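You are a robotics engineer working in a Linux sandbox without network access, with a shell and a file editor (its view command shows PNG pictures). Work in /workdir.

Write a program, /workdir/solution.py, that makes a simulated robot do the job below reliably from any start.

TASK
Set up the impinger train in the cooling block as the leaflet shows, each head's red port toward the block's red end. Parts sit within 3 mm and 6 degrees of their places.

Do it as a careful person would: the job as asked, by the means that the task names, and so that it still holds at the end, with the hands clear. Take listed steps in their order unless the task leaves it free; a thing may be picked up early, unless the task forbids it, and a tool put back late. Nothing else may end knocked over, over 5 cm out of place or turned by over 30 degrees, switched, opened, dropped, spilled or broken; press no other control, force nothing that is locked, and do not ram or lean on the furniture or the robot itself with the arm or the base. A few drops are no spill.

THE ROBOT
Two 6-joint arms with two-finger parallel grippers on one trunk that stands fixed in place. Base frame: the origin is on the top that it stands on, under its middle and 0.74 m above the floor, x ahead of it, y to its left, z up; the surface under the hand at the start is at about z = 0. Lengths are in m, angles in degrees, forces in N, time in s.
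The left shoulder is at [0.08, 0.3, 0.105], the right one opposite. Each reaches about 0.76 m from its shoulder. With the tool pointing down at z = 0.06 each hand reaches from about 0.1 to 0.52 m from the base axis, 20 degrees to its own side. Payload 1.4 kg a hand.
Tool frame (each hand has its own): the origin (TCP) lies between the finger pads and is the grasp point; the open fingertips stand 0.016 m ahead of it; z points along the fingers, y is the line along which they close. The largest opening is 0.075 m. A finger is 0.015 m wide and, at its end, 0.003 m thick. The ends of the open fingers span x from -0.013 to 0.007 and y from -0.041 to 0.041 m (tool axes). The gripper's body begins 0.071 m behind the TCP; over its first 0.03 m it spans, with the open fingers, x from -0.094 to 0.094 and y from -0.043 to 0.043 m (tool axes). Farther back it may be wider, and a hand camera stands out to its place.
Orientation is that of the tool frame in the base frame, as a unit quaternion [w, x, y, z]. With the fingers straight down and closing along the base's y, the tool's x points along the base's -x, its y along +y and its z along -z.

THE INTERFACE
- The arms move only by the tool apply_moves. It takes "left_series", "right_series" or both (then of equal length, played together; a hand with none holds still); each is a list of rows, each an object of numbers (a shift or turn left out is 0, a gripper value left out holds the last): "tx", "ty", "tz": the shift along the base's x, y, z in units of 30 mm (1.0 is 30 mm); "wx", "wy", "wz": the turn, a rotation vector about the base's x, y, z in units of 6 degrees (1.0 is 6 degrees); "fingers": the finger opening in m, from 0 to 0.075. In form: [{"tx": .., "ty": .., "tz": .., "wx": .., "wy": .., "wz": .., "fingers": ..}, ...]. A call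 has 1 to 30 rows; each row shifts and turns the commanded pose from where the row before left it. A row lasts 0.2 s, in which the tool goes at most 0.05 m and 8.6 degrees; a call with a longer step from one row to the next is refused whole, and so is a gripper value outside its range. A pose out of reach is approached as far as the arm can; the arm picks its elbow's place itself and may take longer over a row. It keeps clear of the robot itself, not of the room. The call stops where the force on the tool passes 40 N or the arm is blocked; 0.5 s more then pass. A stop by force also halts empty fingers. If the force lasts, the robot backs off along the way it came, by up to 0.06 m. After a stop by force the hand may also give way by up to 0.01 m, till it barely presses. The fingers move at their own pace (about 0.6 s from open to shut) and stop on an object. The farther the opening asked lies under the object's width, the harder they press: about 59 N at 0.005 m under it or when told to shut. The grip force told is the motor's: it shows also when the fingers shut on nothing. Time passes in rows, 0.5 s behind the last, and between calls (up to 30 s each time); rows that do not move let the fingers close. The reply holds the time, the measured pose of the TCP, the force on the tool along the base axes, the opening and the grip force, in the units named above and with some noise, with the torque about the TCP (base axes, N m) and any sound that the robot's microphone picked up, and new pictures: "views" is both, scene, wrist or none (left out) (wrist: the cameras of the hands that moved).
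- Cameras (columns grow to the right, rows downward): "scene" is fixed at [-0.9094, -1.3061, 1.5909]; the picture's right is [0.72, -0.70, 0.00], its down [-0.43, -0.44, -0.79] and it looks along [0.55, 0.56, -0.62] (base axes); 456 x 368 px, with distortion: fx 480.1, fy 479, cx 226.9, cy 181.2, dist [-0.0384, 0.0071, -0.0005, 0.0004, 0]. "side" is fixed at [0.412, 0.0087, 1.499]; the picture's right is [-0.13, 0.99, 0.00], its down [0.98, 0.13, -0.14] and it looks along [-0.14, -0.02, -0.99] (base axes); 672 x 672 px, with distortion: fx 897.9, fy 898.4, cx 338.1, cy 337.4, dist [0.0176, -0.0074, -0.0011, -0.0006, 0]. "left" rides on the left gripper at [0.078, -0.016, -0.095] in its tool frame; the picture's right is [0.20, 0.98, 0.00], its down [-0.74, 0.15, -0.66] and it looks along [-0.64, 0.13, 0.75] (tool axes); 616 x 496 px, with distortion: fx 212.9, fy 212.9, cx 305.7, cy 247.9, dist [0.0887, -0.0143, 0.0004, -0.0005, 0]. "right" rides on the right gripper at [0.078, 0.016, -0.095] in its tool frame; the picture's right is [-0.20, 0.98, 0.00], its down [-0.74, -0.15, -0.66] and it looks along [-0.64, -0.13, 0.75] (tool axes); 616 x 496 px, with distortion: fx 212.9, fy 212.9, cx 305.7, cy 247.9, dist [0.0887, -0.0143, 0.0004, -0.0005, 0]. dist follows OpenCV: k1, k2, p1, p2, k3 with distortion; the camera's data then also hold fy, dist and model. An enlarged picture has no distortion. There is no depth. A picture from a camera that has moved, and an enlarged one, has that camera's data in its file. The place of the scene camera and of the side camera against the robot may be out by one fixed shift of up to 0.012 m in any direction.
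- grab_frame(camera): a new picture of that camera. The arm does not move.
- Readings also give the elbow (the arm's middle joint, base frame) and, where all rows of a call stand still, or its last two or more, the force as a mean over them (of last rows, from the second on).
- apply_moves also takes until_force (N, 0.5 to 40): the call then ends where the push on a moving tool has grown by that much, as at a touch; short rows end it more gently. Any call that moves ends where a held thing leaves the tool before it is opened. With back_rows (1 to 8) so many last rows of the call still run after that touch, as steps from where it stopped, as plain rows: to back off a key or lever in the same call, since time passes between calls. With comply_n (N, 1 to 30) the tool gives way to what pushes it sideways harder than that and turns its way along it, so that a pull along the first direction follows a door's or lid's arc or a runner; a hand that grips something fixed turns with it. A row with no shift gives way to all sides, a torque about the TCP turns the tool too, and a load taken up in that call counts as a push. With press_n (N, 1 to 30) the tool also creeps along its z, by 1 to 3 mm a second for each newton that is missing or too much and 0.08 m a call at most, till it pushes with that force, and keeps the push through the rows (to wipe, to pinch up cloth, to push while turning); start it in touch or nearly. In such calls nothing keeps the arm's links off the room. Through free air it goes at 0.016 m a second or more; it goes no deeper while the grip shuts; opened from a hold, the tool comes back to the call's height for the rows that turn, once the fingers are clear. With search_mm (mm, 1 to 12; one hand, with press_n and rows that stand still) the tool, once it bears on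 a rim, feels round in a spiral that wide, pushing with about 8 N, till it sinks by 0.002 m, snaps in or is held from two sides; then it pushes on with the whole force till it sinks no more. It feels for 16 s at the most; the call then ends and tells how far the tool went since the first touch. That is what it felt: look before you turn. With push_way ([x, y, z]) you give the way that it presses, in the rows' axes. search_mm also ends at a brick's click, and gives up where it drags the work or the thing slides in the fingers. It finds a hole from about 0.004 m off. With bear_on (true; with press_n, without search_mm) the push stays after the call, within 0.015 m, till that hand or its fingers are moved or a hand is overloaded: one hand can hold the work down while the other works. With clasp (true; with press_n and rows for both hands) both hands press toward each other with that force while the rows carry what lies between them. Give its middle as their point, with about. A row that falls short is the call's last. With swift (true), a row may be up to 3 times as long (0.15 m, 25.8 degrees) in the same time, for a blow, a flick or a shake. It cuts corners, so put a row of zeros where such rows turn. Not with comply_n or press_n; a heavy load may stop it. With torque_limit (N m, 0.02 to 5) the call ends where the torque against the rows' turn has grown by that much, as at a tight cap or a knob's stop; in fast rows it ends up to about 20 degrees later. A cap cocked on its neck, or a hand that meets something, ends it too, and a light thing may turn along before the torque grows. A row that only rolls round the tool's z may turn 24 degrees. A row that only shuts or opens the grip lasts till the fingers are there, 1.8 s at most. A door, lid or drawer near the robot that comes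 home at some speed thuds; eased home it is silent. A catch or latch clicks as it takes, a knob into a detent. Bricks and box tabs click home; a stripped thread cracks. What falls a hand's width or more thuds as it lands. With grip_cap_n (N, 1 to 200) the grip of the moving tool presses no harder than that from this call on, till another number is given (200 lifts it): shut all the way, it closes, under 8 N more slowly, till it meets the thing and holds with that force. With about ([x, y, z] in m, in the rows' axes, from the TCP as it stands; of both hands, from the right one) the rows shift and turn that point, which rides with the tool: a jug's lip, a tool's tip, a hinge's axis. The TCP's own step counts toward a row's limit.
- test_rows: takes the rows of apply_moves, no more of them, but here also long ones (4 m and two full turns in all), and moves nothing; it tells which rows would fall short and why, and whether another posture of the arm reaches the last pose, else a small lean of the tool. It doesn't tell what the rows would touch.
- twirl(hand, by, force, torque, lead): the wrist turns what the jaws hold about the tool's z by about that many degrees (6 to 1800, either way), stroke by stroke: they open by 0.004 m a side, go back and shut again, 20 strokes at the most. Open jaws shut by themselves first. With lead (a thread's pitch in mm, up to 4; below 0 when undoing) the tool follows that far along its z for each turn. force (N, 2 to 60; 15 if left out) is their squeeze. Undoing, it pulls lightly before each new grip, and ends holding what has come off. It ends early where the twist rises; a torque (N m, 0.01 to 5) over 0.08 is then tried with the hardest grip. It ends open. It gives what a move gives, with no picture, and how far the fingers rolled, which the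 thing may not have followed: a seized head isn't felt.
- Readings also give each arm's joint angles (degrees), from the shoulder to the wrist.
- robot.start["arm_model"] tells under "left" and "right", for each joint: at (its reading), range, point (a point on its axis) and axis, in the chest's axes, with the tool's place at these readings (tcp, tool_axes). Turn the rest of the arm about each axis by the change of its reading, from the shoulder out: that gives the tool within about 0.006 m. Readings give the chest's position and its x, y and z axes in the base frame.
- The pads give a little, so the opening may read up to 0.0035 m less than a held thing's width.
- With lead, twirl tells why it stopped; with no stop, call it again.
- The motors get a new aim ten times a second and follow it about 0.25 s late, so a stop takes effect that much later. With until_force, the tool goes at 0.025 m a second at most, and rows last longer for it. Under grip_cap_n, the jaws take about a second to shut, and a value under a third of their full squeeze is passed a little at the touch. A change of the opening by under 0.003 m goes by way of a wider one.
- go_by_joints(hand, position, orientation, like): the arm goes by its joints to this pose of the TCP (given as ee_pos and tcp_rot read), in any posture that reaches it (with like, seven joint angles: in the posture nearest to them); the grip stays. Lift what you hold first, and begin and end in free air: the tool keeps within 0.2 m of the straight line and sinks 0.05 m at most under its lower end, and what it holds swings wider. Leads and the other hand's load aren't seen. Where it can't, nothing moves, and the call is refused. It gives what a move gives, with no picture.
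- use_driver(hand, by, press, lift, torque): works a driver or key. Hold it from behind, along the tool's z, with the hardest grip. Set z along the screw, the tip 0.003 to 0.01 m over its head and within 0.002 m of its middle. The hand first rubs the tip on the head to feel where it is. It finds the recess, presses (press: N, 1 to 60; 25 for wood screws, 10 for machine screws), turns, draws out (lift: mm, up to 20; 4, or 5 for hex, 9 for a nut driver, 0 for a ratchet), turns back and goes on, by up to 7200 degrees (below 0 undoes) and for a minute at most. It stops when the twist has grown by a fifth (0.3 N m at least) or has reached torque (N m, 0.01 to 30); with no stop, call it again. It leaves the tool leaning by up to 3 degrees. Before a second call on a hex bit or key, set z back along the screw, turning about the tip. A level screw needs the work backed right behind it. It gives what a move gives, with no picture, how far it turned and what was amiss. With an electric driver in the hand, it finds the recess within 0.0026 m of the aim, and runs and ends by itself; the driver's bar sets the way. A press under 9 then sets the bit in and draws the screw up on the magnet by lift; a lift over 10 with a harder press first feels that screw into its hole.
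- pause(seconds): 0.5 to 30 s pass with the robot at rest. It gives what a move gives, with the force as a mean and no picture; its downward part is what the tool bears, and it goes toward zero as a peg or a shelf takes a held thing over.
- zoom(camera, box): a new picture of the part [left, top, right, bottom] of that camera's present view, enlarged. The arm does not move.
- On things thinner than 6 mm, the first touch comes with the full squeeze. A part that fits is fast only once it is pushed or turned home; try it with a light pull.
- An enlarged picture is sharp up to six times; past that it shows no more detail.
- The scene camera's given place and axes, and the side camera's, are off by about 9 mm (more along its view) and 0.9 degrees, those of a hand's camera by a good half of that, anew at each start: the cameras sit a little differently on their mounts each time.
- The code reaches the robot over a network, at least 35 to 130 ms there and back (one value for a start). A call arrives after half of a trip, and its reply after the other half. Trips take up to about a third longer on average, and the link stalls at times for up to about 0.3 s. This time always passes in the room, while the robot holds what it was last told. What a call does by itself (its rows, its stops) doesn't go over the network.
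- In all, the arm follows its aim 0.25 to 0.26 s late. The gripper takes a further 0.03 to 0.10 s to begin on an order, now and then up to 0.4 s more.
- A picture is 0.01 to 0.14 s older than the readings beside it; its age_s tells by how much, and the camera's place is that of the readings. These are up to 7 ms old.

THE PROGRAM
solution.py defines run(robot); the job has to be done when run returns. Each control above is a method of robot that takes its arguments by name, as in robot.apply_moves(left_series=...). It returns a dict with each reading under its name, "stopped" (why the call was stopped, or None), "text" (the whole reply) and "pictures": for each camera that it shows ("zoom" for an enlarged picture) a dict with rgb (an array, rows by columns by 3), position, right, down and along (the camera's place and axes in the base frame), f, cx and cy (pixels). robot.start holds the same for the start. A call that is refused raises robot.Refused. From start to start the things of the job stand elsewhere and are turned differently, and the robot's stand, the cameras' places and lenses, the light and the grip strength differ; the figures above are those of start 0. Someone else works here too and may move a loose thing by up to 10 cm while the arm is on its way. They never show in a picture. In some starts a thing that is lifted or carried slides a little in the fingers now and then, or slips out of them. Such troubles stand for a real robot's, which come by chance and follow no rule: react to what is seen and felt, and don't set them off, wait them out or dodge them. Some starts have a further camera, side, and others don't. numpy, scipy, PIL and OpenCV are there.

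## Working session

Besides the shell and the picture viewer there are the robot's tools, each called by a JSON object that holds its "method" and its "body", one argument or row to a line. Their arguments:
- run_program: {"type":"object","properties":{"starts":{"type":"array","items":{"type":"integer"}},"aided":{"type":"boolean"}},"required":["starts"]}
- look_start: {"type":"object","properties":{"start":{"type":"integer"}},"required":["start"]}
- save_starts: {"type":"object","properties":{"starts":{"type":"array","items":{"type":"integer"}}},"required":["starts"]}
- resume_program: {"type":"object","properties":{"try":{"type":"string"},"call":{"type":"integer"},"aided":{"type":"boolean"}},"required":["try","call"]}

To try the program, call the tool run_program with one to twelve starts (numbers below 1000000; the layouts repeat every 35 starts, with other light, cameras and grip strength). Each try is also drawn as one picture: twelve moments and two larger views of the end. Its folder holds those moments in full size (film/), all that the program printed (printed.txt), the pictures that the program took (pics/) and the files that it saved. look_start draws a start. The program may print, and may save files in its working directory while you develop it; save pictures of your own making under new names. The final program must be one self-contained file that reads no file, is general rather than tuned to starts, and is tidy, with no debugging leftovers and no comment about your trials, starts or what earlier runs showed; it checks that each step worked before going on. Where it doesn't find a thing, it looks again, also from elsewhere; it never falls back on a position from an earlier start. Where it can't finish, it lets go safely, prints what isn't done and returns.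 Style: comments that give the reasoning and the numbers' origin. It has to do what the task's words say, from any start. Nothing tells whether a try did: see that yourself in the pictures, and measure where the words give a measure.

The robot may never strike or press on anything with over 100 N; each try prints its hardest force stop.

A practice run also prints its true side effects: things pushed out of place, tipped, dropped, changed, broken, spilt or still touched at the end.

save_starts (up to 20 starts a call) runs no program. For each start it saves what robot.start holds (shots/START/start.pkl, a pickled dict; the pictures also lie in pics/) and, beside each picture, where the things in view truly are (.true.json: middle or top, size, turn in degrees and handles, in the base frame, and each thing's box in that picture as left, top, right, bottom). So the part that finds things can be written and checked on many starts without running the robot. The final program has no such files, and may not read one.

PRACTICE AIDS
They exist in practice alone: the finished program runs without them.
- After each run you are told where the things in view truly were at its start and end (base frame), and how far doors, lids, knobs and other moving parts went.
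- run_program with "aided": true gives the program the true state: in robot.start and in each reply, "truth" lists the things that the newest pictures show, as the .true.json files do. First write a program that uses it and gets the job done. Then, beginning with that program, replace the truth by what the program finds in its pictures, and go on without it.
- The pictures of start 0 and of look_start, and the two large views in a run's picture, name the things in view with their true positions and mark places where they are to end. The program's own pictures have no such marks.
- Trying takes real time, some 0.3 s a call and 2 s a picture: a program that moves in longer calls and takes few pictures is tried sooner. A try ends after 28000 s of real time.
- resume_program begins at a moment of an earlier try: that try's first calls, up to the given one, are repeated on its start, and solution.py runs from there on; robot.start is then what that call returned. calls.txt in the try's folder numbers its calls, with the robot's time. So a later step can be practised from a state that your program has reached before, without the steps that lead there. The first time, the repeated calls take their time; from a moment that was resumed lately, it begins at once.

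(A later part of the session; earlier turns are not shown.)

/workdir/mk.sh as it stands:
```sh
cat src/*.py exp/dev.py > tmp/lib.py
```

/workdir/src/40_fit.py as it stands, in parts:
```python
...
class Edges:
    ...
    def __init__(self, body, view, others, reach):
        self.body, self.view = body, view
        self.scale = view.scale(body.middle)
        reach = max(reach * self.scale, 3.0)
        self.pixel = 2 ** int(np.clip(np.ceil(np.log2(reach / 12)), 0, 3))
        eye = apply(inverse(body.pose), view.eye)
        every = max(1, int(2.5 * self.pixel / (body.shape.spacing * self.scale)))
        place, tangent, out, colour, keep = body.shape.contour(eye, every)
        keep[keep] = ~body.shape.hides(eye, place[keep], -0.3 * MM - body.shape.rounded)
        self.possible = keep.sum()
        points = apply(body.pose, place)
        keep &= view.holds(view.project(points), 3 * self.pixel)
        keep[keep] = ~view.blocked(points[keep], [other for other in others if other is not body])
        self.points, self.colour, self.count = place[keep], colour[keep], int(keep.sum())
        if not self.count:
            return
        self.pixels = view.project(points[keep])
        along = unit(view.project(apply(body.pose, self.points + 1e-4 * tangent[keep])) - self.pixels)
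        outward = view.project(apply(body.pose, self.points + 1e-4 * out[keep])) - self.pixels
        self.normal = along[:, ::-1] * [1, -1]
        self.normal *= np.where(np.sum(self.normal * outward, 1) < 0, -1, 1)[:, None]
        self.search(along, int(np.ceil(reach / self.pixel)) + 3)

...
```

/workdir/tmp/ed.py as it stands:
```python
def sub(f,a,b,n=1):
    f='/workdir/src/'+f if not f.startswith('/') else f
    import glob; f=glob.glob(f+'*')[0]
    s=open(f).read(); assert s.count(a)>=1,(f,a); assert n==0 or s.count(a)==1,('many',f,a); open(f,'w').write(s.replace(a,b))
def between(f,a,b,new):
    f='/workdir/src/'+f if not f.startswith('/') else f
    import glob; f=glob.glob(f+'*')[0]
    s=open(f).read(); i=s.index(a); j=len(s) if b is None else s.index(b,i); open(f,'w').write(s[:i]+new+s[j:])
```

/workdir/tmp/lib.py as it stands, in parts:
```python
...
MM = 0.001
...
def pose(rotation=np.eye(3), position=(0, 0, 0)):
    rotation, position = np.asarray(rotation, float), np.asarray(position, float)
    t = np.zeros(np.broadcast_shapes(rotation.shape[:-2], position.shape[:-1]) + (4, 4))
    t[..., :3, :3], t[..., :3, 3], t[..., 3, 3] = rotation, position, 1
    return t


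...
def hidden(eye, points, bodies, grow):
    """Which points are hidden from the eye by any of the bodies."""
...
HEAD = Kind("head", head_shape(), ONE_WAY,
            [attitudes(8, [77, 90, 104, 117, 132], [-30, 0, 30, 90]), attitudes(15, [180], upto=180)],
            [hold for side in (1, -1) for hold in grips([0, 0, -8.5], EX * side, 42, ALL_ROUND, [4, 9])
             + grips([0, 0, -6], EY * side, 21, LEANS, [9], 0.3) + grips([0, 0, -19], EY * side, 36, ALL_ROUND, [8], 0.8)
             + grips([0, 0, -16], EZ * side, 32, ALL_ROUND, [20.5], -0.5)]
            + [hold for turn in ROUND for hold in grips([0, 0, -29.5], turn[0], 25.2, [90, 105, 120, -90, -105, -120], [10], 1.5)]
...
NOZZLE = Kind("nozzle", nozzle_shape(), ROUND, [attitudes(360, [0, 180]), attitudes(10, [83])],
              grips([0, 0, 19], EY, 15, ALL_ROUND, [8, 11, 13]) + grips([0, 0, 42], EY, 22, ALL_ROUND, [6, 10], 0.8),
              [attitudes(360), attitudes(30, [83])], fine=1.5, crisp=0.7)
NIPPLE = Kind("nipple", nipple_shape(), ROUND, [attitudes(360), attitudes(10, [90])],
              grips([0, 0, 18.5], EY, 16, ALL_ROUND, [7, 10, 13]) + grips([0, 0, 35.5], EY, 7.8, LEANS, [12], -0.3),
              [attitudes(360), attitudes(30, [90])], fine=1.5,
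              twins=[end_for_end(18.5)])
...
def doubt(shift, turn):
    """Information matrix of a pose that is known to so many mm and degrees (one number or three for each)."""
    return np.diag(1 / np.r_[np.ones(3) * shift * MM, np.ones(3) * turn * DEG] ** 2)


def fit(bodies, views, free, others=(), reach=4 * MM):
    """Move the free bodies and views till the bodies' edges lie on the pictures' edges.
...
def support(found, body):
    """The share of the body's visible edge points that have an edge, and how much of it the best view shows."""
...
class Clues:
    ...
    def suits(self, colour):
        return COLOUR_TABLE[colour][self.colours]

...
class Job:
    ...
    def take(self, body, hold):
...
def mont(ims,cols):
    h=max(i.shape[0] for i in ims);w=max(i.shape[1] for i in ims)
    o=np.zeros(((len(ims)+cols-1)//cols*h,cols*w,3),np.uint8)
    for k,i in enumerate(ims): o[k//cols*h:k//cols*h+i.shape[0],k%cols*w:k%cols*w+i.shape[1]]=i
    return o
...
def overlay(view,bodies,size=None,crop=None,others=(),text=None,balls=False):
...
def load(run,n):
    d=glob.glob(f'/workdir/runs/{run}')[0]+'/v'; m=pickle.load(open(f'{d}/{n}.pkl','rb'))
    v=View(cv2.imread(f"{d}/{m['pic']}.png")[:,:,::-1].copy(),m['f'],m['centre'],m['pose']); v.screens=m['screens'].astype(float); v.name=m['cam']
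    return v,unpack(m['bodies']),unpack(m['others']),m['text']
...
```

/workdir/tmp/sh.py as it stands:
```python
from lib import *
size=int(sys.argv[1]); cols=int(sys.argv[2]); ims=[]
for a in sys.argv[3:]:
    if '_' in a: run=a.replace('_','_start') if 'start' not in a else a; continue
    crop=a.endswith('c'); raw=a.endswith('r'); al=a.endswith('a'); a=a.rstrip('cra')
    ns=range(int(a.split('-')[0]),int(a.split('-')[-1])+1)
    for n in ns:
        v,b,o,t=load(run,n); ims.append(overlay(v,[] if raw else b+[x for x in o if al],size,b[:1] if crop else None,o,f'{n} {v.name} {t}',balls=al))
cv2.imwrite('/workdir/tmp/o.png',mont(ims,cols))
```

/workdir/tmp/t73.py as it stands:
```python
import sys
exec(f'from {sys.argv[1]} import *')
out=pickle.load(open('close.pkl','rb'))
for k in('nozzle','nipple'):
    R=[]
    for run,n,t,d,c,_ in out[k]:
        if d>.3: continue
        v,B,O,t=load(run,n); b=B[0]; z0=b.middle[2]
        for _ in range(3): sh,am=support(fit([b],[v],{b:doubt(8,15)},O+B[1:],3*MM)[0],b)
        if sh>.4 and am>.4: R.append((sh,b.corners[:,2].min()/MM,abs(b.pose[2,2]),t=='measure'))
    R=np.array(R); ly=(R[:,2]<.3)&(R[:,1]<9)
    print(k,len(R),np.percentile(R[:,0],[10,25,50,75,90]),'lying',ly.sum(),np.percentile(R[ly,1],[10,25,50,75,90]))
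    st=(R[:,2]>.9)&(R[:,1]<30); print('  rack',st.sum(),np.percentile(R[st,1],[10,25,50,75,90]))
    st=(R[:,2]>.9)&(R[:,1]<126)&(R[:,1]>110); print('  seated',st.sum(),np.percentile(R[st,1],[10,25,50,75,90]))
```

```bash
cd /workdir/tmp; python3 - <<'E'
from ed import *
between('40_','        deeper = np','        strength = peak ** 2','''        deeper = np.arange(inner.shape[1]) - max(round(0.9 * MM * self.scale / self.pixel) - 2, 0)
        inner = np.maximum(inner, 0.8 * suits.take(deeper, 1, mode="clip"))
''')
E
cd ..; sh mk.sh; cd tmp; cat > t76.py <<'E'
from lib import *
out=pickle.load(open('close.pkl','rb')); ims=[]
for run,n,t,d,c,_ in out['nipple']:
    v,B,O,t=load(run,n); b=B[0]; z0=b.pose[2,3]
    if not .11<z0<.123: continue
    for _ in range(3): sh,am=support(fit([b],[v],{b:doubt(8,15)},O+B[1:],3*MM)[0],b)
    print(run,n,'%.2f %.2f %.2f %.2f %.1f %.1f'%(d,c,sh,am,z0/MM,b.pose[2,3]/MM))
    if d<.3: ims.append(overlay(v,[b],300,[b],O+B[1:],f'{run[:3]}_{run[9:]} {n} {sh:.2f} {b.pose[2,3]/MM:.1f}'))
cv2.imwrite('o.png',mont(ims[::3][:10],5))
E
python3 t76.py | awk 'NR%2'
```

```text
021_start22 331 0.16 0.72 0.59 0.96 119.6 127.6
021_start22 357 0.19 0.65 0.57 0.95 119.7 126.7
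021_start34 302 0.18 0.70 0.59 0.93 119.7 128.2
021_start34 326 0.30 0.48 0.56 0.98 120.0 129.9
022_start0 324 0.28 0.42 0.56 1.00 120.1 127.1
022_start0 351 0.36 0.41 0.60 0.70 120.0 124.5
022_start11 260 0.21 0.35 0.63 0.83 119.9 120.4
022_start14 276 0.16 0.62 0.61 0.89 119.8 125.2
022_start14 303 0.31 0.82 0.50 0.93 119.3 123.8
022_start19 288 0.31 0.67 0.24 0.74 120.5 118.7
022_start19 291 0.32 0.66 0.24 0.74 120.5 120.2
022_start19 294 0.22 0.49 0.20 0.64 120.5 114.2
022_start19 298 0.31 0.58 0.20 0.88 120.5 122.9
022_start20 349 0.19 0.84 0.65 1.00 119.6 133.0
022_start20 376 0.19 0.84 0.64 1.00 119.6 132.7
022_start25 333 0.15 0.58 0.60 0.89 119.9 127.2
022_start25 356 0.16 0.58 0.60 0.90 119.8 127.3
022_start26 276 0.36 0.41 0.57 0.95 120.1 126.6
022_start27 298 0.17 0.58 0.63 0.65 119.8 126.6
022_start27 325 0.30 0.43 0.56 1.00 120.1 128.9
022_start29 264 0.33 0.43 0.56 1.00 120.0 128.8
022_start29 286 0.21 0.76 0.60 1.00 118.7 131.4
022_start3 282 0.32 0.86 0.44 0.94 119.9 133.6
022_start3 306 0.29 0.39 0.59 0.83 119.9 120.3
022_start4 361 0.34 0.33 0.60 0.94 119.9 124.0
017_start1 326 0.16 0.71 0.59 0.94 119.9 126.6
017_start15 289 0.17 0.72 0.58 0.96 119.6 127.2
017_start15 323 0.29 0.55 0.55 1.00 119.6 133.5
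017_start18 321 0.32 0.61 0.50 0.84 119.8 128.4
017_start9 340 0.18 0.69 0.58 0.91 120.0 125.4
017_start9 375 0.23 0.61 0.52 0.86 119.8 124.4
```

View /workdir/tmp/o.png

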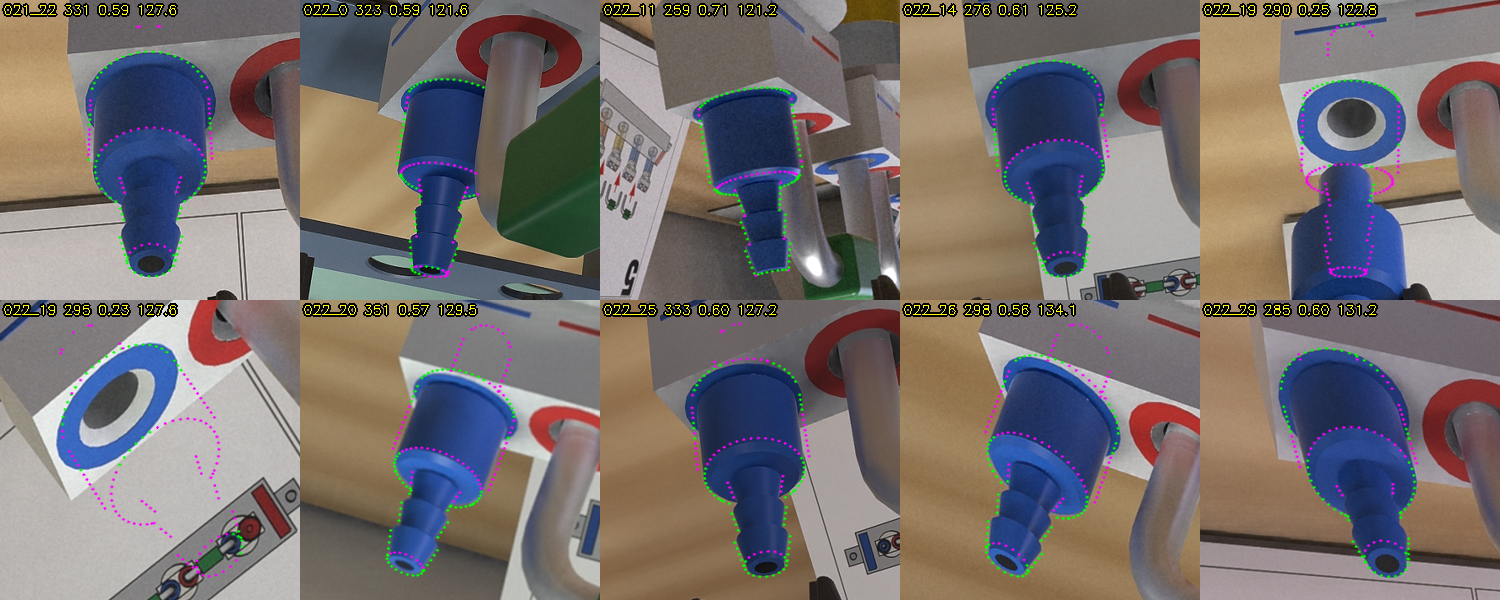

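```bash
cd /workdir/tmp; python3 - <<'E'
from ed import *
sub('40_','''        self.points, self.colour, self.count =''','''        if body.kind in (NOZZLE, NIPPLE):  # close to a port, their outline cannot be told from its ring of the same colour
            keep[keep] = ~hidden(view.eye, points[keep], [other for other in others if other.kind is HEAD], 3 * MM)
        self.points, self.colour, self.count =''')
E
cd ..; sh mk.sh; cd tmp; python3 t76.py | awk 'NR%2{printf "%s %s %s | ", $5,$6,$8}'; python3 t73.py lib; cat ../src/55_room.py; cat ../src/50_arm.py
```

```text
0.61 0.93 127.5 | 0.66 0.69 118.8 | 0.63 0.71 118.9 | 0.69 0.65 118.9 | 0.71 0.66 119.5 | 0.68 0.44 119.1 | 0.64 0.64 118.1 | 0.65 0.69 119.1 | 0.52 0.94 131.5 | 0.09 0.58 115.4 | 0.10 0.60 117.3 | 0.20 0.57 110.2 | 0.09 0.68 118.0 | 0.63 1.00 132.8 | 0.64 1.00 132.7 | 0.66 0.69 119.2 | 0.64 0.69 119.1 | 0.70 0.65 118.5 | 0.69 0.57 119.0 | 0.68 0.66 120.1 | 0.71 0.66 119.3 | 0.61 0.97 131.3 | 0.50 0.77 118.2 | 0.64 0.65 118.9 | 0.69 0.66 119.1 | 0.59 0.93 126.6 | 0.59 0.93 127.0 | 0.68 0.66 118.5 | 0.57 0.68 118.6 | 0.65 0.71 119.3 | 0.64 0.68 118.8 | nozzle 230 [0.62 0.67 0.71 0.77 0.82] lying 11 [-1.98 -0.65  0.05  0.92  1.49]
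  rack 64 [-3.74 -1.83  0.51  2.16  3.23]
  seated 51 [119.43 119.71 119.94 120.31 120.59]
nipple 182 [0.58 0.61 0.64 0.67 0.71] lying 8 [-3.24 -2.18 -0.66  0.26  0.83]
  rack 52 [-3.8  -2.04 -1.02  0.33  1.63]
  seated 26 [117.95 118.57 119.01 119.23 119.48]


# ---------------------------------------------------------------------------
# Keeping clear
# ---------------------------------------------------------------------------

FAR = 25 * MM  # clearances are not told apart beyond this


class Bulk:
    """Balls as an obstacle."""

    def __init__(self, balls):
        self.balls = balls
        self.corners = np.r_[balls[:, :3] - balls[:, 3:], balls[:, :3] + balls[:, 3:]]

    def distance(self, points):
        return (cdist(points, self.balls[:, :3]) - self.balls[:, 3]).min(1)


def slab(low, high):
    """A box (corners in m) to keep out of."""
    shape = Shape().box(np.add(low, high) / (2 * MM), np.subtract(high, low) / MM).dabs([[0, 0, 0]], ANY)
    return Body(Kind("space", shape, ONE_WAY, []), pose())


def clearance(balls, obstacles):
    """How far each ball is from the nearest obstacle."""
    flat = balls.reshape(-1, 4)
    x, y, z, radius = np.ascontiguousarray(flat.T)
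    room = np.full(len(flat), FAR)
    if len(flat):
        reach = radius + FAR
        low, high = np.array([x, y, z]) - reach, np.array([x, y, z]) + reach
        lowest, highest = low.min(1), high.max(1)
        for obstacle in obstacles:
            corners = obstacle.corners
            a, b = corners.min(0), corners.max(0)
            if (highest > a).all() and (lowest < b).all():
                near = np.flatnonzero(((high > a[:, None]) & (low < b[:, None])).all(0))
                if len(near):
                    room[near] = np.minimum(room[near], obstacle.distance(flat[near, :3]) - radius[near])
    return room.reshape(balls.shape[:-1])


class Room:
    """What one arm has to keep clear of: the things, the bench, the other arm and itself."""
    FOOT, ARM = len(LINKS[0]), sum(map(len, LINKS))

    def __init__(self, arm, obstacles):
        self.arm, self.obstacles = arm, obstacles

    def for_itself(self, q, opening):
        """The hand's clearance from the robot's body as the robot reckons it, by its readings."""
        balls = self.arm.balls(q, opening, as_read=True)
        balls[:, self.ARM:-2 * len(FINGER), 3] += 4 * MM
        hand, column = balls[:, self.ARM::2], balls[:, :self.FOOT + 5]
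        apart = norm(hand[:, :, None, :3] - column[:, None, :, :3]) - hand[:, :, None, 3] - column[:, None, :, 3]
        return np.minimum(apart.min((1, 2)) - 3 * MM, clearance(balls[:, self.ARM - 4:], [OWN_SPACE]).min(1))

    def for_arm(self, q, opening):
        """The arm's least clearance from the things and from the bench, for each posture."""
        balls = self.arm.balls(q, opening)[:, self.FOOT + 1:]
        balls[:, :-2 * len(FINGER), 3] += 4 * MM  # only the fingers are known to a millimetre
        return (np.minimum(clearance(balls, self.obstacles).min(1), self.for_itself(q, opening)),
                (balls[..., 2] - balls[..., 3]).min(1))

    def for_load(self, kind, poses):
        balls = placed(poses, kind.shape.balls)
        return np.minimum(clearance(balls, self.obstacles), balls[..., 2] - balls[..., 3]).min(-1)

    def for_others(self, q, opening):
        """The least clearance of the arm and its load from the obstacles alone."""
        balls = self.arm.balls(q, opening or self.arm.opening)[:, self.FOOT + 1:]
        if self.arm.load:
            balls = np.concatenate([balls, placed(self.arm.chain.tool(q) @ inverse(self.arm.grip), self.arm.load.shape.balls)], 1)
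        return clearance(balls, self.obstacles).min(1)

    def on_way(self, q, opening):
        room = np.minimum(*self.for_arm(q, opening))
        if self.arm.load:
            room = np.minimum(room, self.for_load(self.arm.load.kind, self.arm.chain.tool(q) @ inverse(self.arm.grip)))
        return room

    def route(self, goal, opening, rng):
        """Postures that lead from the present one to the goal, or None.

        It is the shortest way through a scatter of postures whose links are
        checked only when they would be used. It keeps 15 mm from everything,
        except that it may open up gradually from a tight start or goal.
        """
        chain, ends = self.arm.chain, np.array([self.arm.q, goal])
        lever = np.array([0.45, 0.45, 0.35, 0.25, 0.18, 0.14])  # m that the hand sweeps for a radian of each joint
        # What the arm seems to touch at the start is no excuse for coming close to anything else.
        touched = [obstacle for obstacle in self.obstacles if Room(self.arm, [obstacle]).for_others(ends[:1], opening)[0] < 2 * MM]
        gauges = [Room(self.arm, [obstacle for obstacle in self.obstacles if obstacle not in touched]).on_way]
        gauges += [Room(self.arm, [obstacle]).for_others for obstacle in touched]
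        tights = [gauge(ends, opening) - 1 * MM for gauge in gauges]

        def free(q):
            result = chain.solve(chain.tool(q))[1] > min(-1 * DEG, chain.solve(chain.tool(ends[0]))[1] - 1 * DEG)
            for gauge, tight in zip(gauges, tights):
                result &= gauge(q, opening) > np.minimum(15 * MM, (tight + 0.15 * cdist(q * lever, ends * lever)).min(1))
            return result

        def passable(a, b):
            return free(np.linspace(a, b, 3 + int(norm((b - a) * lever) / (12 * MM)))[1:-1]).all()

        if passable(*ends):
            return [goal]
        tools = chain.tool(ends)
        # Likely ways off either end: up and back, by the shoulder alone, and toward the parked posture.
        exits = [chain.solve(shifted(tools, EZ * up - tools[:, :3, 2] * back))[0]
                 for up in (0, 0.03, 0.08) for back in (0, 0.03, 0.08) if up or back]
        exits += [ends - np.eye(6)[1] * lift * DEG + (self.arm.parked - ends) * (np.arange(6) > 0) * share
                  for lift in (5, 12, 25) for share in (0, 0.4, 1)]
        for spread in (0.05, 0.09, 0.14, 0.07):
            between = ends[0] + np.clip(rng.uniform(-0.4, 1.4, (200, 1)), 0, 1) * (ends[1] - ends[0])
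            between += rng.normal(size=(200, 6)) * rng.uniform(0.1, 1, (200, 1)) * spread / lever
            between[:, 1] -= rng.uniform(0, 6 * spread, 200)  # leaning the shoulder back lifts the hand
            between = np.clip(np.concatenate([between, *exits]), chain.low + 4 * DEG, chain.high - 4 * DEG)
            nodes = np.r_[ends, between[free(between)]]
            lengths, checked = cdist(nodes * lever, nodes * lever) + 0.04, set()
            for _ in range(150):
                before = dijkstra(lengths, indices=1, return_predecessors=True)[1]
                if before[0] < 0:
                    break
                way = [0]
                while way[-1] != 1:
                    way.append(before[way[-1]])
                for a, b in zip(way, way[1:]):
                    if (a, b) not in checked and not passable(nodes[a], nodes[b]):
                        lengths[a, b] = lengths[b, a] = np.inf
                        # Links between the neighbours of these two are likely to be barred as well.
                        alike = np.outer(*np.exp(-cdist(nodes[[a, b]] * lever, nodes * lever) / 0.08))
                        lengths += 0.1 * (alike + alike.T)
                        break
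                    checked.add((a, b))
                else:
                    return list(nodes[way[1:]])
        return None


# ---------------------------------------------------------------------------
# Cameras and arms
# ---------------------------------------------------------------------------

class Trouble(Exception):
    """A step did not work. The job goes on from what can be seen afterwards."""
    blame = 2.5  # added to the cost of the grip that was being tried


class Surprise(Trouble):
    """A thing is not as it was believed to be, which is hardly the fault of the grip."""
    blame = 0.5


def squared_up(rotation):
    u, _, v = np.linalg.svd(rotation)
    return u @ v


def told_pose(picture):
    return pose(squared_up(np.transpose([picture[axis] for axis in ("right", "down", "along")])), picture["position"])


class Camera:
    """A camera that is fixed in the room, or one that rides on an arm."""

    def __init__(self, robot, name, arms):
        self.robot, self.name, self.arms = robot, name, arms
        self.arm = next((arm for arm in arms if arm.side == name), None)
        first = robot.start["pictures"][name]
        self.lens = np.array([[first["f"], 0, first["cx"]], [0, first.get("fy", first["f"]), first["cy"]], [0, 0, 1]])
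        self.distortion = np.array(first.get("dist", np.zeros(5)), float)
        self.blank, self.gains, self.place = first["rgb"], white_balance(first["rgb"]), told_pose(first)

    def outlook(self, q=None):
        """What the camera would see (with its arm at q), without taking a picture."""
        postures = [q if arm is self.arm and q is not None else arm.q for arm in self.arms]
        place = self.place
        if self.arm:
            place = self.arm.chain.tool(postures[self.arms.index(self.arm)]) @ self.arm.mount
        robot = np.concatenate([arm.balls(q, arm.opening) for arm, q in zip(self.arms, postures)])
        # An enlarged picture has no distortion, which costs it up to a tenth of the field.
        return View(self.blank, self.lens[0, 0] * (1 + max(self.distortion[0], 0)), self.lens[:2, 2], place, robot)

    def look(self, points):
        """An enlarged picture that takes in these points, or None if they are out of sight."""
        outlook = self.outlook()
        local = apply(inverse(outlook.pose), points)
        flat = np.clip(local / np.maximum(local[:, 2:], 0.01), -1.5, 1.5) * [1, 1, 0] + EZ
        pixels = cv2.projectPoints(flat, np.zeros(3), np.zeros(3), self.lens, self.distortion)[0][:, 0]
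        low, high = np.clip([pixels.min(0) - 2, pixels.max(0) + 3], 0, outlook.size)
        if (high - low).min() < 8:
            return None
        half = outlook.size / 2 * max(((high - low) / outlook.size).max(), 1 / 6)  # six times is as sharp as it gets
        middle = np.clip((low + high) / 2, half, outlook.size - half)
        box = [int(round(edge)) for edge in np.r_[middle - half, middle + half]]
        picture = self.robot.zoom(camera=self.name, box=box)["pictures"]["zoom"]
        rgb = cv2.transform(picture["rgb"], np.diag(self.gains))
        view = View(rgb, picture["f"], (picture["cx"], picture["cy"]), self.place)
        view.screens, view.camera, view.told = outlook.screens, self, told_pose(picture)
        if self.arm:
            view.pose = self.arm.camera_pose(view.told)
        return view


class Arm:
    """An arm in true coordinates: its readings corrected by each joint's slip and by the shift of its foot."""

    def __init__(self, robot, side):
        self.robot, self.side, self.way = robot, side, 1 if side == "left" else -1
        self.told, self.chain = Chain(side, robot.start), Chain(side, robot.start)
        right, along = [0.2029 * self.way, 0.9792, 0], [-0.6430, 0.1333 * self.way, 0.7542]
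        self.told_mount = pose(squared_up(np.c_[right, np.cross(along, right), along]), [0.0779, -0.0161 * self.way, -0.0949])
        self.palm = np.r_[PALM, CAMERA_CASE[:1] if side == "left" else CAMERA_CASE[1:]]
        self.mount = self.told_mount
        self.load, self.grip, self.width = None, None, 0  # what it holds, the tool's pose on that, and how wide it is there
        self.correct(np.zeros(6), np.zeros(3))
        self.take_in(robot.start)

    def correct(self, slip, shift):
        self.slip, self.chain.foot = slip, self.told.foot + shift
        self.chain.low, self.chain.high = self.told.low + np.maximum(slip, 0), self.told.high + np.minimum(slip, 0)

    def realign(self, base):
        self.chain.base = base
        if self.load:
            self.load.pose = self.tool @ inverse(self.grip)

    def take_in(self, reply):
        w, x, y, z = reply[self.side + "_tcp_rot"]
        self.reading = pose(Rotation.from_quat([x, y, z, w]).as_matrix(), reply[self.side + "_ee_pos"])
        self.opening = reply[self.side + "_width"]

    @property
    def q(self):
        return self.told.solve(self.reading)[0] + self.slip

    @property
    def tool(self):
        return self.chain.tool(self.q)

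    @property
    def parked(self):
        """High up and turned outward, where it hides little of the bench."""
        return np.array([70 * self.way, -10, 85, 78, 0, 0]) * DEG

    def camera_pose(self, told):
        return self.chain.tool(self.told.solve(told @ inverse(self.told_mount))[0] + self.slip) @ self.mount

    def balls(self, q, opening, as_read=False):
        """The arm's bulk: its links from the foot out, its palm, its fingers."""
        links = self.told.links(q - self.slip) if as_read else self.chain.links(q)
        return np.concatenate([placed(links[..., k, :, :], balls) for k, balls in enumerate(LINKS)]
                              + [placed(links[..., 6, :, :], balls) for balls in (self.palm, jaw_balls(opening))], -2)

    def play(self, postures, opening=None):
        """One row to each posture. Rows count from the present reading, so a miss is made up by the next call."""
        tools = [self.reading, *self.told.tool(np.asarray(postures) - self.slip)]
        steps = [gap(a, b) / np.repeat([30 * MM, 6 * DEG], 3) for a, b in zip(tools, tools[1:])]
        rows = [dict(zip(("tx", "ty", "tz", "wx", "wy", "wz"), step.tolist())) for step in steps]
        if opening is not None:
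            rows[0]["fingers"] = float(np.clip(opening, 0, WIDE_OPEN))
        for first in range(0, len(rows), 30):
            try:
                reply = self.robot.apply_moves(**{self.side + "_series": rows[first:first + 30]})
            except self.robot.Refused as refusal:
                raise Trouble(f"the {self.side} arm refused a move: {refusal}") from refusal
            self.take_in(reply)
            self.realign(self.chain.base)
            if reply["stopped"]:
                raise Trouble(f"the {self.side} arm was stopped: {reply['stopped']}")

    def set_jaws(self, opening):
        self.play([self.q], opening)

    def follow(self, route, opening=None):
        """Go through the postures of a route, slowly at its corners: the arm lags and would cut them."""
        postures = []
        for a, b in zip([self.q, *route], route):
            tools = self.chain.tool(np.linspace(a, b, 11))
            steps = np.array([gap(*pair) for pair in zip(tools, tools[1:])])
            rows = 10 * max(norm(steps[:, :3]).max() / (40 * MM), norm(steps[:, 3:]).max() / (7.5 * DEG))
            paces = np.r_[0.3, 0.65, np.ones(max(0, int(np.ceil(rows - 1.9)))), 0.65, 0.3]
            postures += [a + (b - a) * share for share in np.cumsum(paces) / paces.sum()]
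        self.realign(pose())
        self.play(postures, opening)

    def slide(self, *targets, pace=8 * MM):
        """Go straight to a tool pose, or through several."""
        tools = []
        for start, target in zip([self.tool, *targets], targets):
            step = gap(start, target)
            rows = int(np.ceil(max(norm(step[:3]) / pace, norm(step[3:]) / (3 * DEG), 0.1)))
            tools += [nudged(start, step * (k + 1) / rows) for k in range(rows)]
        postures, room = self.chain.solve(np.array(tools))
        if room[-1] < -6 * DEG:
            raise Trouble(f"the {self.side} arm does not reach there")
        self.play(np.clip(postures, self.told.low + self.slip, self.told.high + self.slip))

    def wriggle(self, target, radius, pace):
        """Go to a tool pose in small level circles, a turn in six rows, so that a part finds its way off a chamfer."""
        step = gap(self.tool, target)
        rows = np.arange(1, norm(step[:3]) / pace + 5)
        sway = axis_rot(2, rows * np.pi / 3)[:, 0] * radius * np.minimum(np.minimum(rows, rows[-1] - rows) / 3, 1)[:, None]
        self.slide(*[shifted(nudged(self.tool, step * min(row / (rows[-1] - 3), 1)), by) for row, by in zip(rows, sway)])

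    def settle(self, target, within, tries=4):
        """Slide to a tool pose and make up for what the joints' friction leaves undone."""
        for before in range(tries):
            self.slide(target)
            miss = gap(self.tool, target)
            NOTE("    settle", miss / U6)
            if norm(miss[:3]) < within and norm(miss[3:]) < 1.5 * DEG:
                return
            if norm(miss[:3]) > (8 if before else 13) * MM:  # friction alone leaves up to 9 mm of a long move undone
                raise Trouble(f"something holds the {self.side} hand back")
```

```bash
cd /workdir; tail -60 runs/022_start19/note.txt | grep -v settle | cut -c1-190; echo; grep -v settle runs/022_start31/note.txt | grep -B6 -A8 -m1 "no place" | cut -c1-190; cd tmp; python3 sh.py 500 3 022_19 307a 309a 310a
```

```text
 998 1449 110 c677   measure [0.92 0.84] [0.99 0.93 0.8 ] off [-0.4   0.6  -0.11] tilt 1.0 arm [-0.51  0.1   0.09] yaw [0.57] right#273 left#274 scene#275
 998 1449 110 c677 TAKE nipple [419.07  25.85  21.  ] right cost 1.35 w 8 [ 43.  45.  58.  63.  -6. -22.] [  0.     0.    60.   209.44]
1007 1457 111 c680   again 0.96 [ 5.09 -2.27 -0.94  0.72 -2.1   0.13] ['#276']
1014 1462 111 c687   width 6.00 [ 0.01 -0.2  -0.84  0.25  0.13  0.  ]
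1016 1465 111 c689   refit 1 0.85 [-0.05  0.04 -1.42  0.03 -1.42 -0.  ] #277
1016 1465 111 c689 INSERT 13 nipple cost 0.32 facing -120 [ 4.  6. 88. 72. -1. -4.]
1020 1470 111 c691   refit 1 0.88 [ 0.6   0.67 -0.26  0.06  0.24 -0.05] #278
1020 1472 112 c693   refit 16 0.69 [ 1.36 -0.02  0.23 -0.96  5.29  0.5 ] False
1020 1472 112 c693   measure [0.69 0.9 ] [0.98 0.84] off [-3.05  2.14 26.96] tilt 7.7 arm [0.85 1.02 0.53] yaw [0.77] right#279 scene#280
1031 1484 113 c699   refit 10 0.73 [-2.   -0.63  1.64  0.22 -4.65 -0.05] False
1031 1484 113 c699   measure [0.71 0.91] [1.07 0.89 0.85] off [ 0.38 -0.75 17.9 ] tilt 4.5 arm [-0.04  0.16  0.8 ] yaw [0.83] right#281 left#282 scene#283
1031 1484 113 c699   aim 0.84 4.47
1032 1490 114 c703   refit 16 0.70 [-0.77 -0.31  2.45 -0.21  0.66  0.06] False
1032 1490 114 c703   measure [0.69 0.9 ] [1.07 0.92 0.84] off [ 0.09  0.83 14.82] tilt 1.3 arm [-0.22  1.03  1.15] yaw [0.81] right#284 left#285 scene#286
1032 1490 114 c703   aim 0.84 1.26
1040 1498 114 c705   in [ 0.42  0.87 -0.89 -0.19  0.5   0.27] [-0.4, 0.2, 0.2]
1043 1503 114 c706   home [ 0.25  0.2   0.47 -0.13 -0.67  0.08] [-2.4, -0.6, 2.1] 
1047 1513 116 c711   refit 16 0.30 [-2.67 -0.11 -1.25  1.28  3.37 -0.08] False
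1047 1513 116 c711   unmeasured ['right#287', 'left#288', 'scene#289']
1047 1513 116 c711 TROUBLE the nipple could not be measured against its place
1047 1519 118 c714   refit 16 0.40 [ -0.79   3.11 -10.26   3.    -5.96  -0.15] False
1047 1520 118 c714   unmeasured ['right#290', 'left#291', 'scene#292']
1057 1530 118 c717   refit 16 0.32 [-6.03  3.31 -8.74  8.36 -0.77  0.03] #293
1057 1530 118 c717   unmeasured ['left#294']
1069 1545 120 c723   refit 16 0.37 [-1.57  0.13 -5.31  0.13  7.76 -0.19] False
1069 1545 120 c723   unmeasured ['right#295', 'side#296', 'scene#297']
1077 1558 122 c727   refit 16 0.30 [-1.67  3.51  0.35  5.21 -2.47 -0.1 ] False
1077 1558 122 c727   unmeasured ['left#298', 'right#299', 'side#300']
1088 1576 124 c734 examine nipple scene [  51.67 -150.02   20.  ] 0.00 None
1088 1577 124 c735 examine nipple scene [  51.16 -119.21   20.  ] 0.01 #301
1088 1580 125 c737 examine nipple scene [  96.27 -569.91   20.  ] 0.00 None
1088 1581 125 c738 examine nipple scene [ 117.78 -610.13   20.  ] 0.00 None
1088 1583 125 c739 examine nipple scene [  89.08 -508.56   20.  ] 0.02 #302
1088 1584 125 c740 examine nipple scene [ 108.51 -535.47   20.  ] 0.01 #303
1088 1585 126 c741 examine nipple scene [  79.9  -479.01   20.  ] 0.05 #304
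1088 1586 126 c742 examine nipple scene [  88.98 -601.04   20.  ] 0.00 None
1088 1588 126 c743 examine nipple scene [ 126.63 -577.37   20.  ] 0.01 #305
1088 1589 126 c744 examine nipple scene [ 112.05 -658.93   20.  ] 0.00 None
1115 1619 129 c754 TROUBLE the right arm was stopped: stopped in row 9 (right hand): the held thing left the tool; the commanded pose is now the measured one
1123 1629 129 c758 examine nipple side [ 285.83 -292.68   20.  ] 1.04 #306
1128 1633 130 c760   inspect right 0.90 ['#307', '#308']
1128 1644 138 c760 TAKE nipple [ 289.53 -296.86    8.03] right cost 6.56 w 8 [-13.   5. 124.  59.  -1. -75.] [  0.     0.    60.   209.44]
1142 1654 138 c762   neighbour fittings rack 0.67 [-5.33 -0.14  0.6  -0.02  0.19 -0.17] #309
1142 1656 139 c764   again 0.97 [-3.38  1.53  0.95 -0.28  0.06 -1.06] ['#310', '#311']
1142 1656 139 c764 TROUBLE the nipple lies otherwise than it seemed
1142 1659 142 c764 TROUBLE there is no way to take a nipple
1142 1663 145 c764 TROUBLE there is no way to take a nipple
1142 1666 148 c764 TROUBLE there is no way to take a nipple
1142 1669 151 c764 TROUBLE there is no way to take a nipple
1158 1679 151 c765 END

 137  257  34 c95 examine blue bottle scene [227.93 175.13  68.  ] 1.16 #69
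 142  261  34 c97   inspect left 1.09 ['#70', '#71']
 142  269  39 c97 TAKE bridge [261.36 -32.66   6.18] left cost 7.87 w 13 [-58.  23. 101.  40.  -1.  15.] [  0.     0.    60.   191.68]
 150  276  40 c99   again 1.06 [-3.77  0.6  -2.2   0.53  0.21 -0.42] ['#72']
 157  283  40 c107   width 13.10 [-0.16 -0.1   0.75  0.11 -0.2  -0.17]
 160  288  40 c109   refit 1 1.03 [-1.76 -0.56 -0.57 -0.12 -0.44  0.36] #73
 160  288  40 c109 TROUBLE there is no place to put the bridge down
 160  289  40 c109 TROUBLE there is no place to put the bridge down
 160  289  40 c109 TROUBLE there is no place to put the bridge down
 160  289  40 c109 DOWN bridge [400.72 254.83   4.06] cost 4.60 [ -5.  17. 108.  62. -14. -99.]
 165  297  40 c111   refit 1 1.03 [ 1.59 -0.63  0.59 -0.13  0.1  -0.43] #74
 172  308  41 c118   inspect left 1.07 ['#75']
 172  308  41 c118 TAKE blue bottle [232.92 184.17  52.52] left cost 0.04 w 32 [-32. -19. 127.  57.  -1.  -2.] [  0.     0.    60.   151.84]
 177  313  41 c121   again 1.08 [ 0.39  1.96 -2.52  0.07  0.02  0.08] ['#76', '#77']
 182  318  41 c125   width 31.30 [-0.17  0.09 -0.88 -0.06  0.05  0.05]
```

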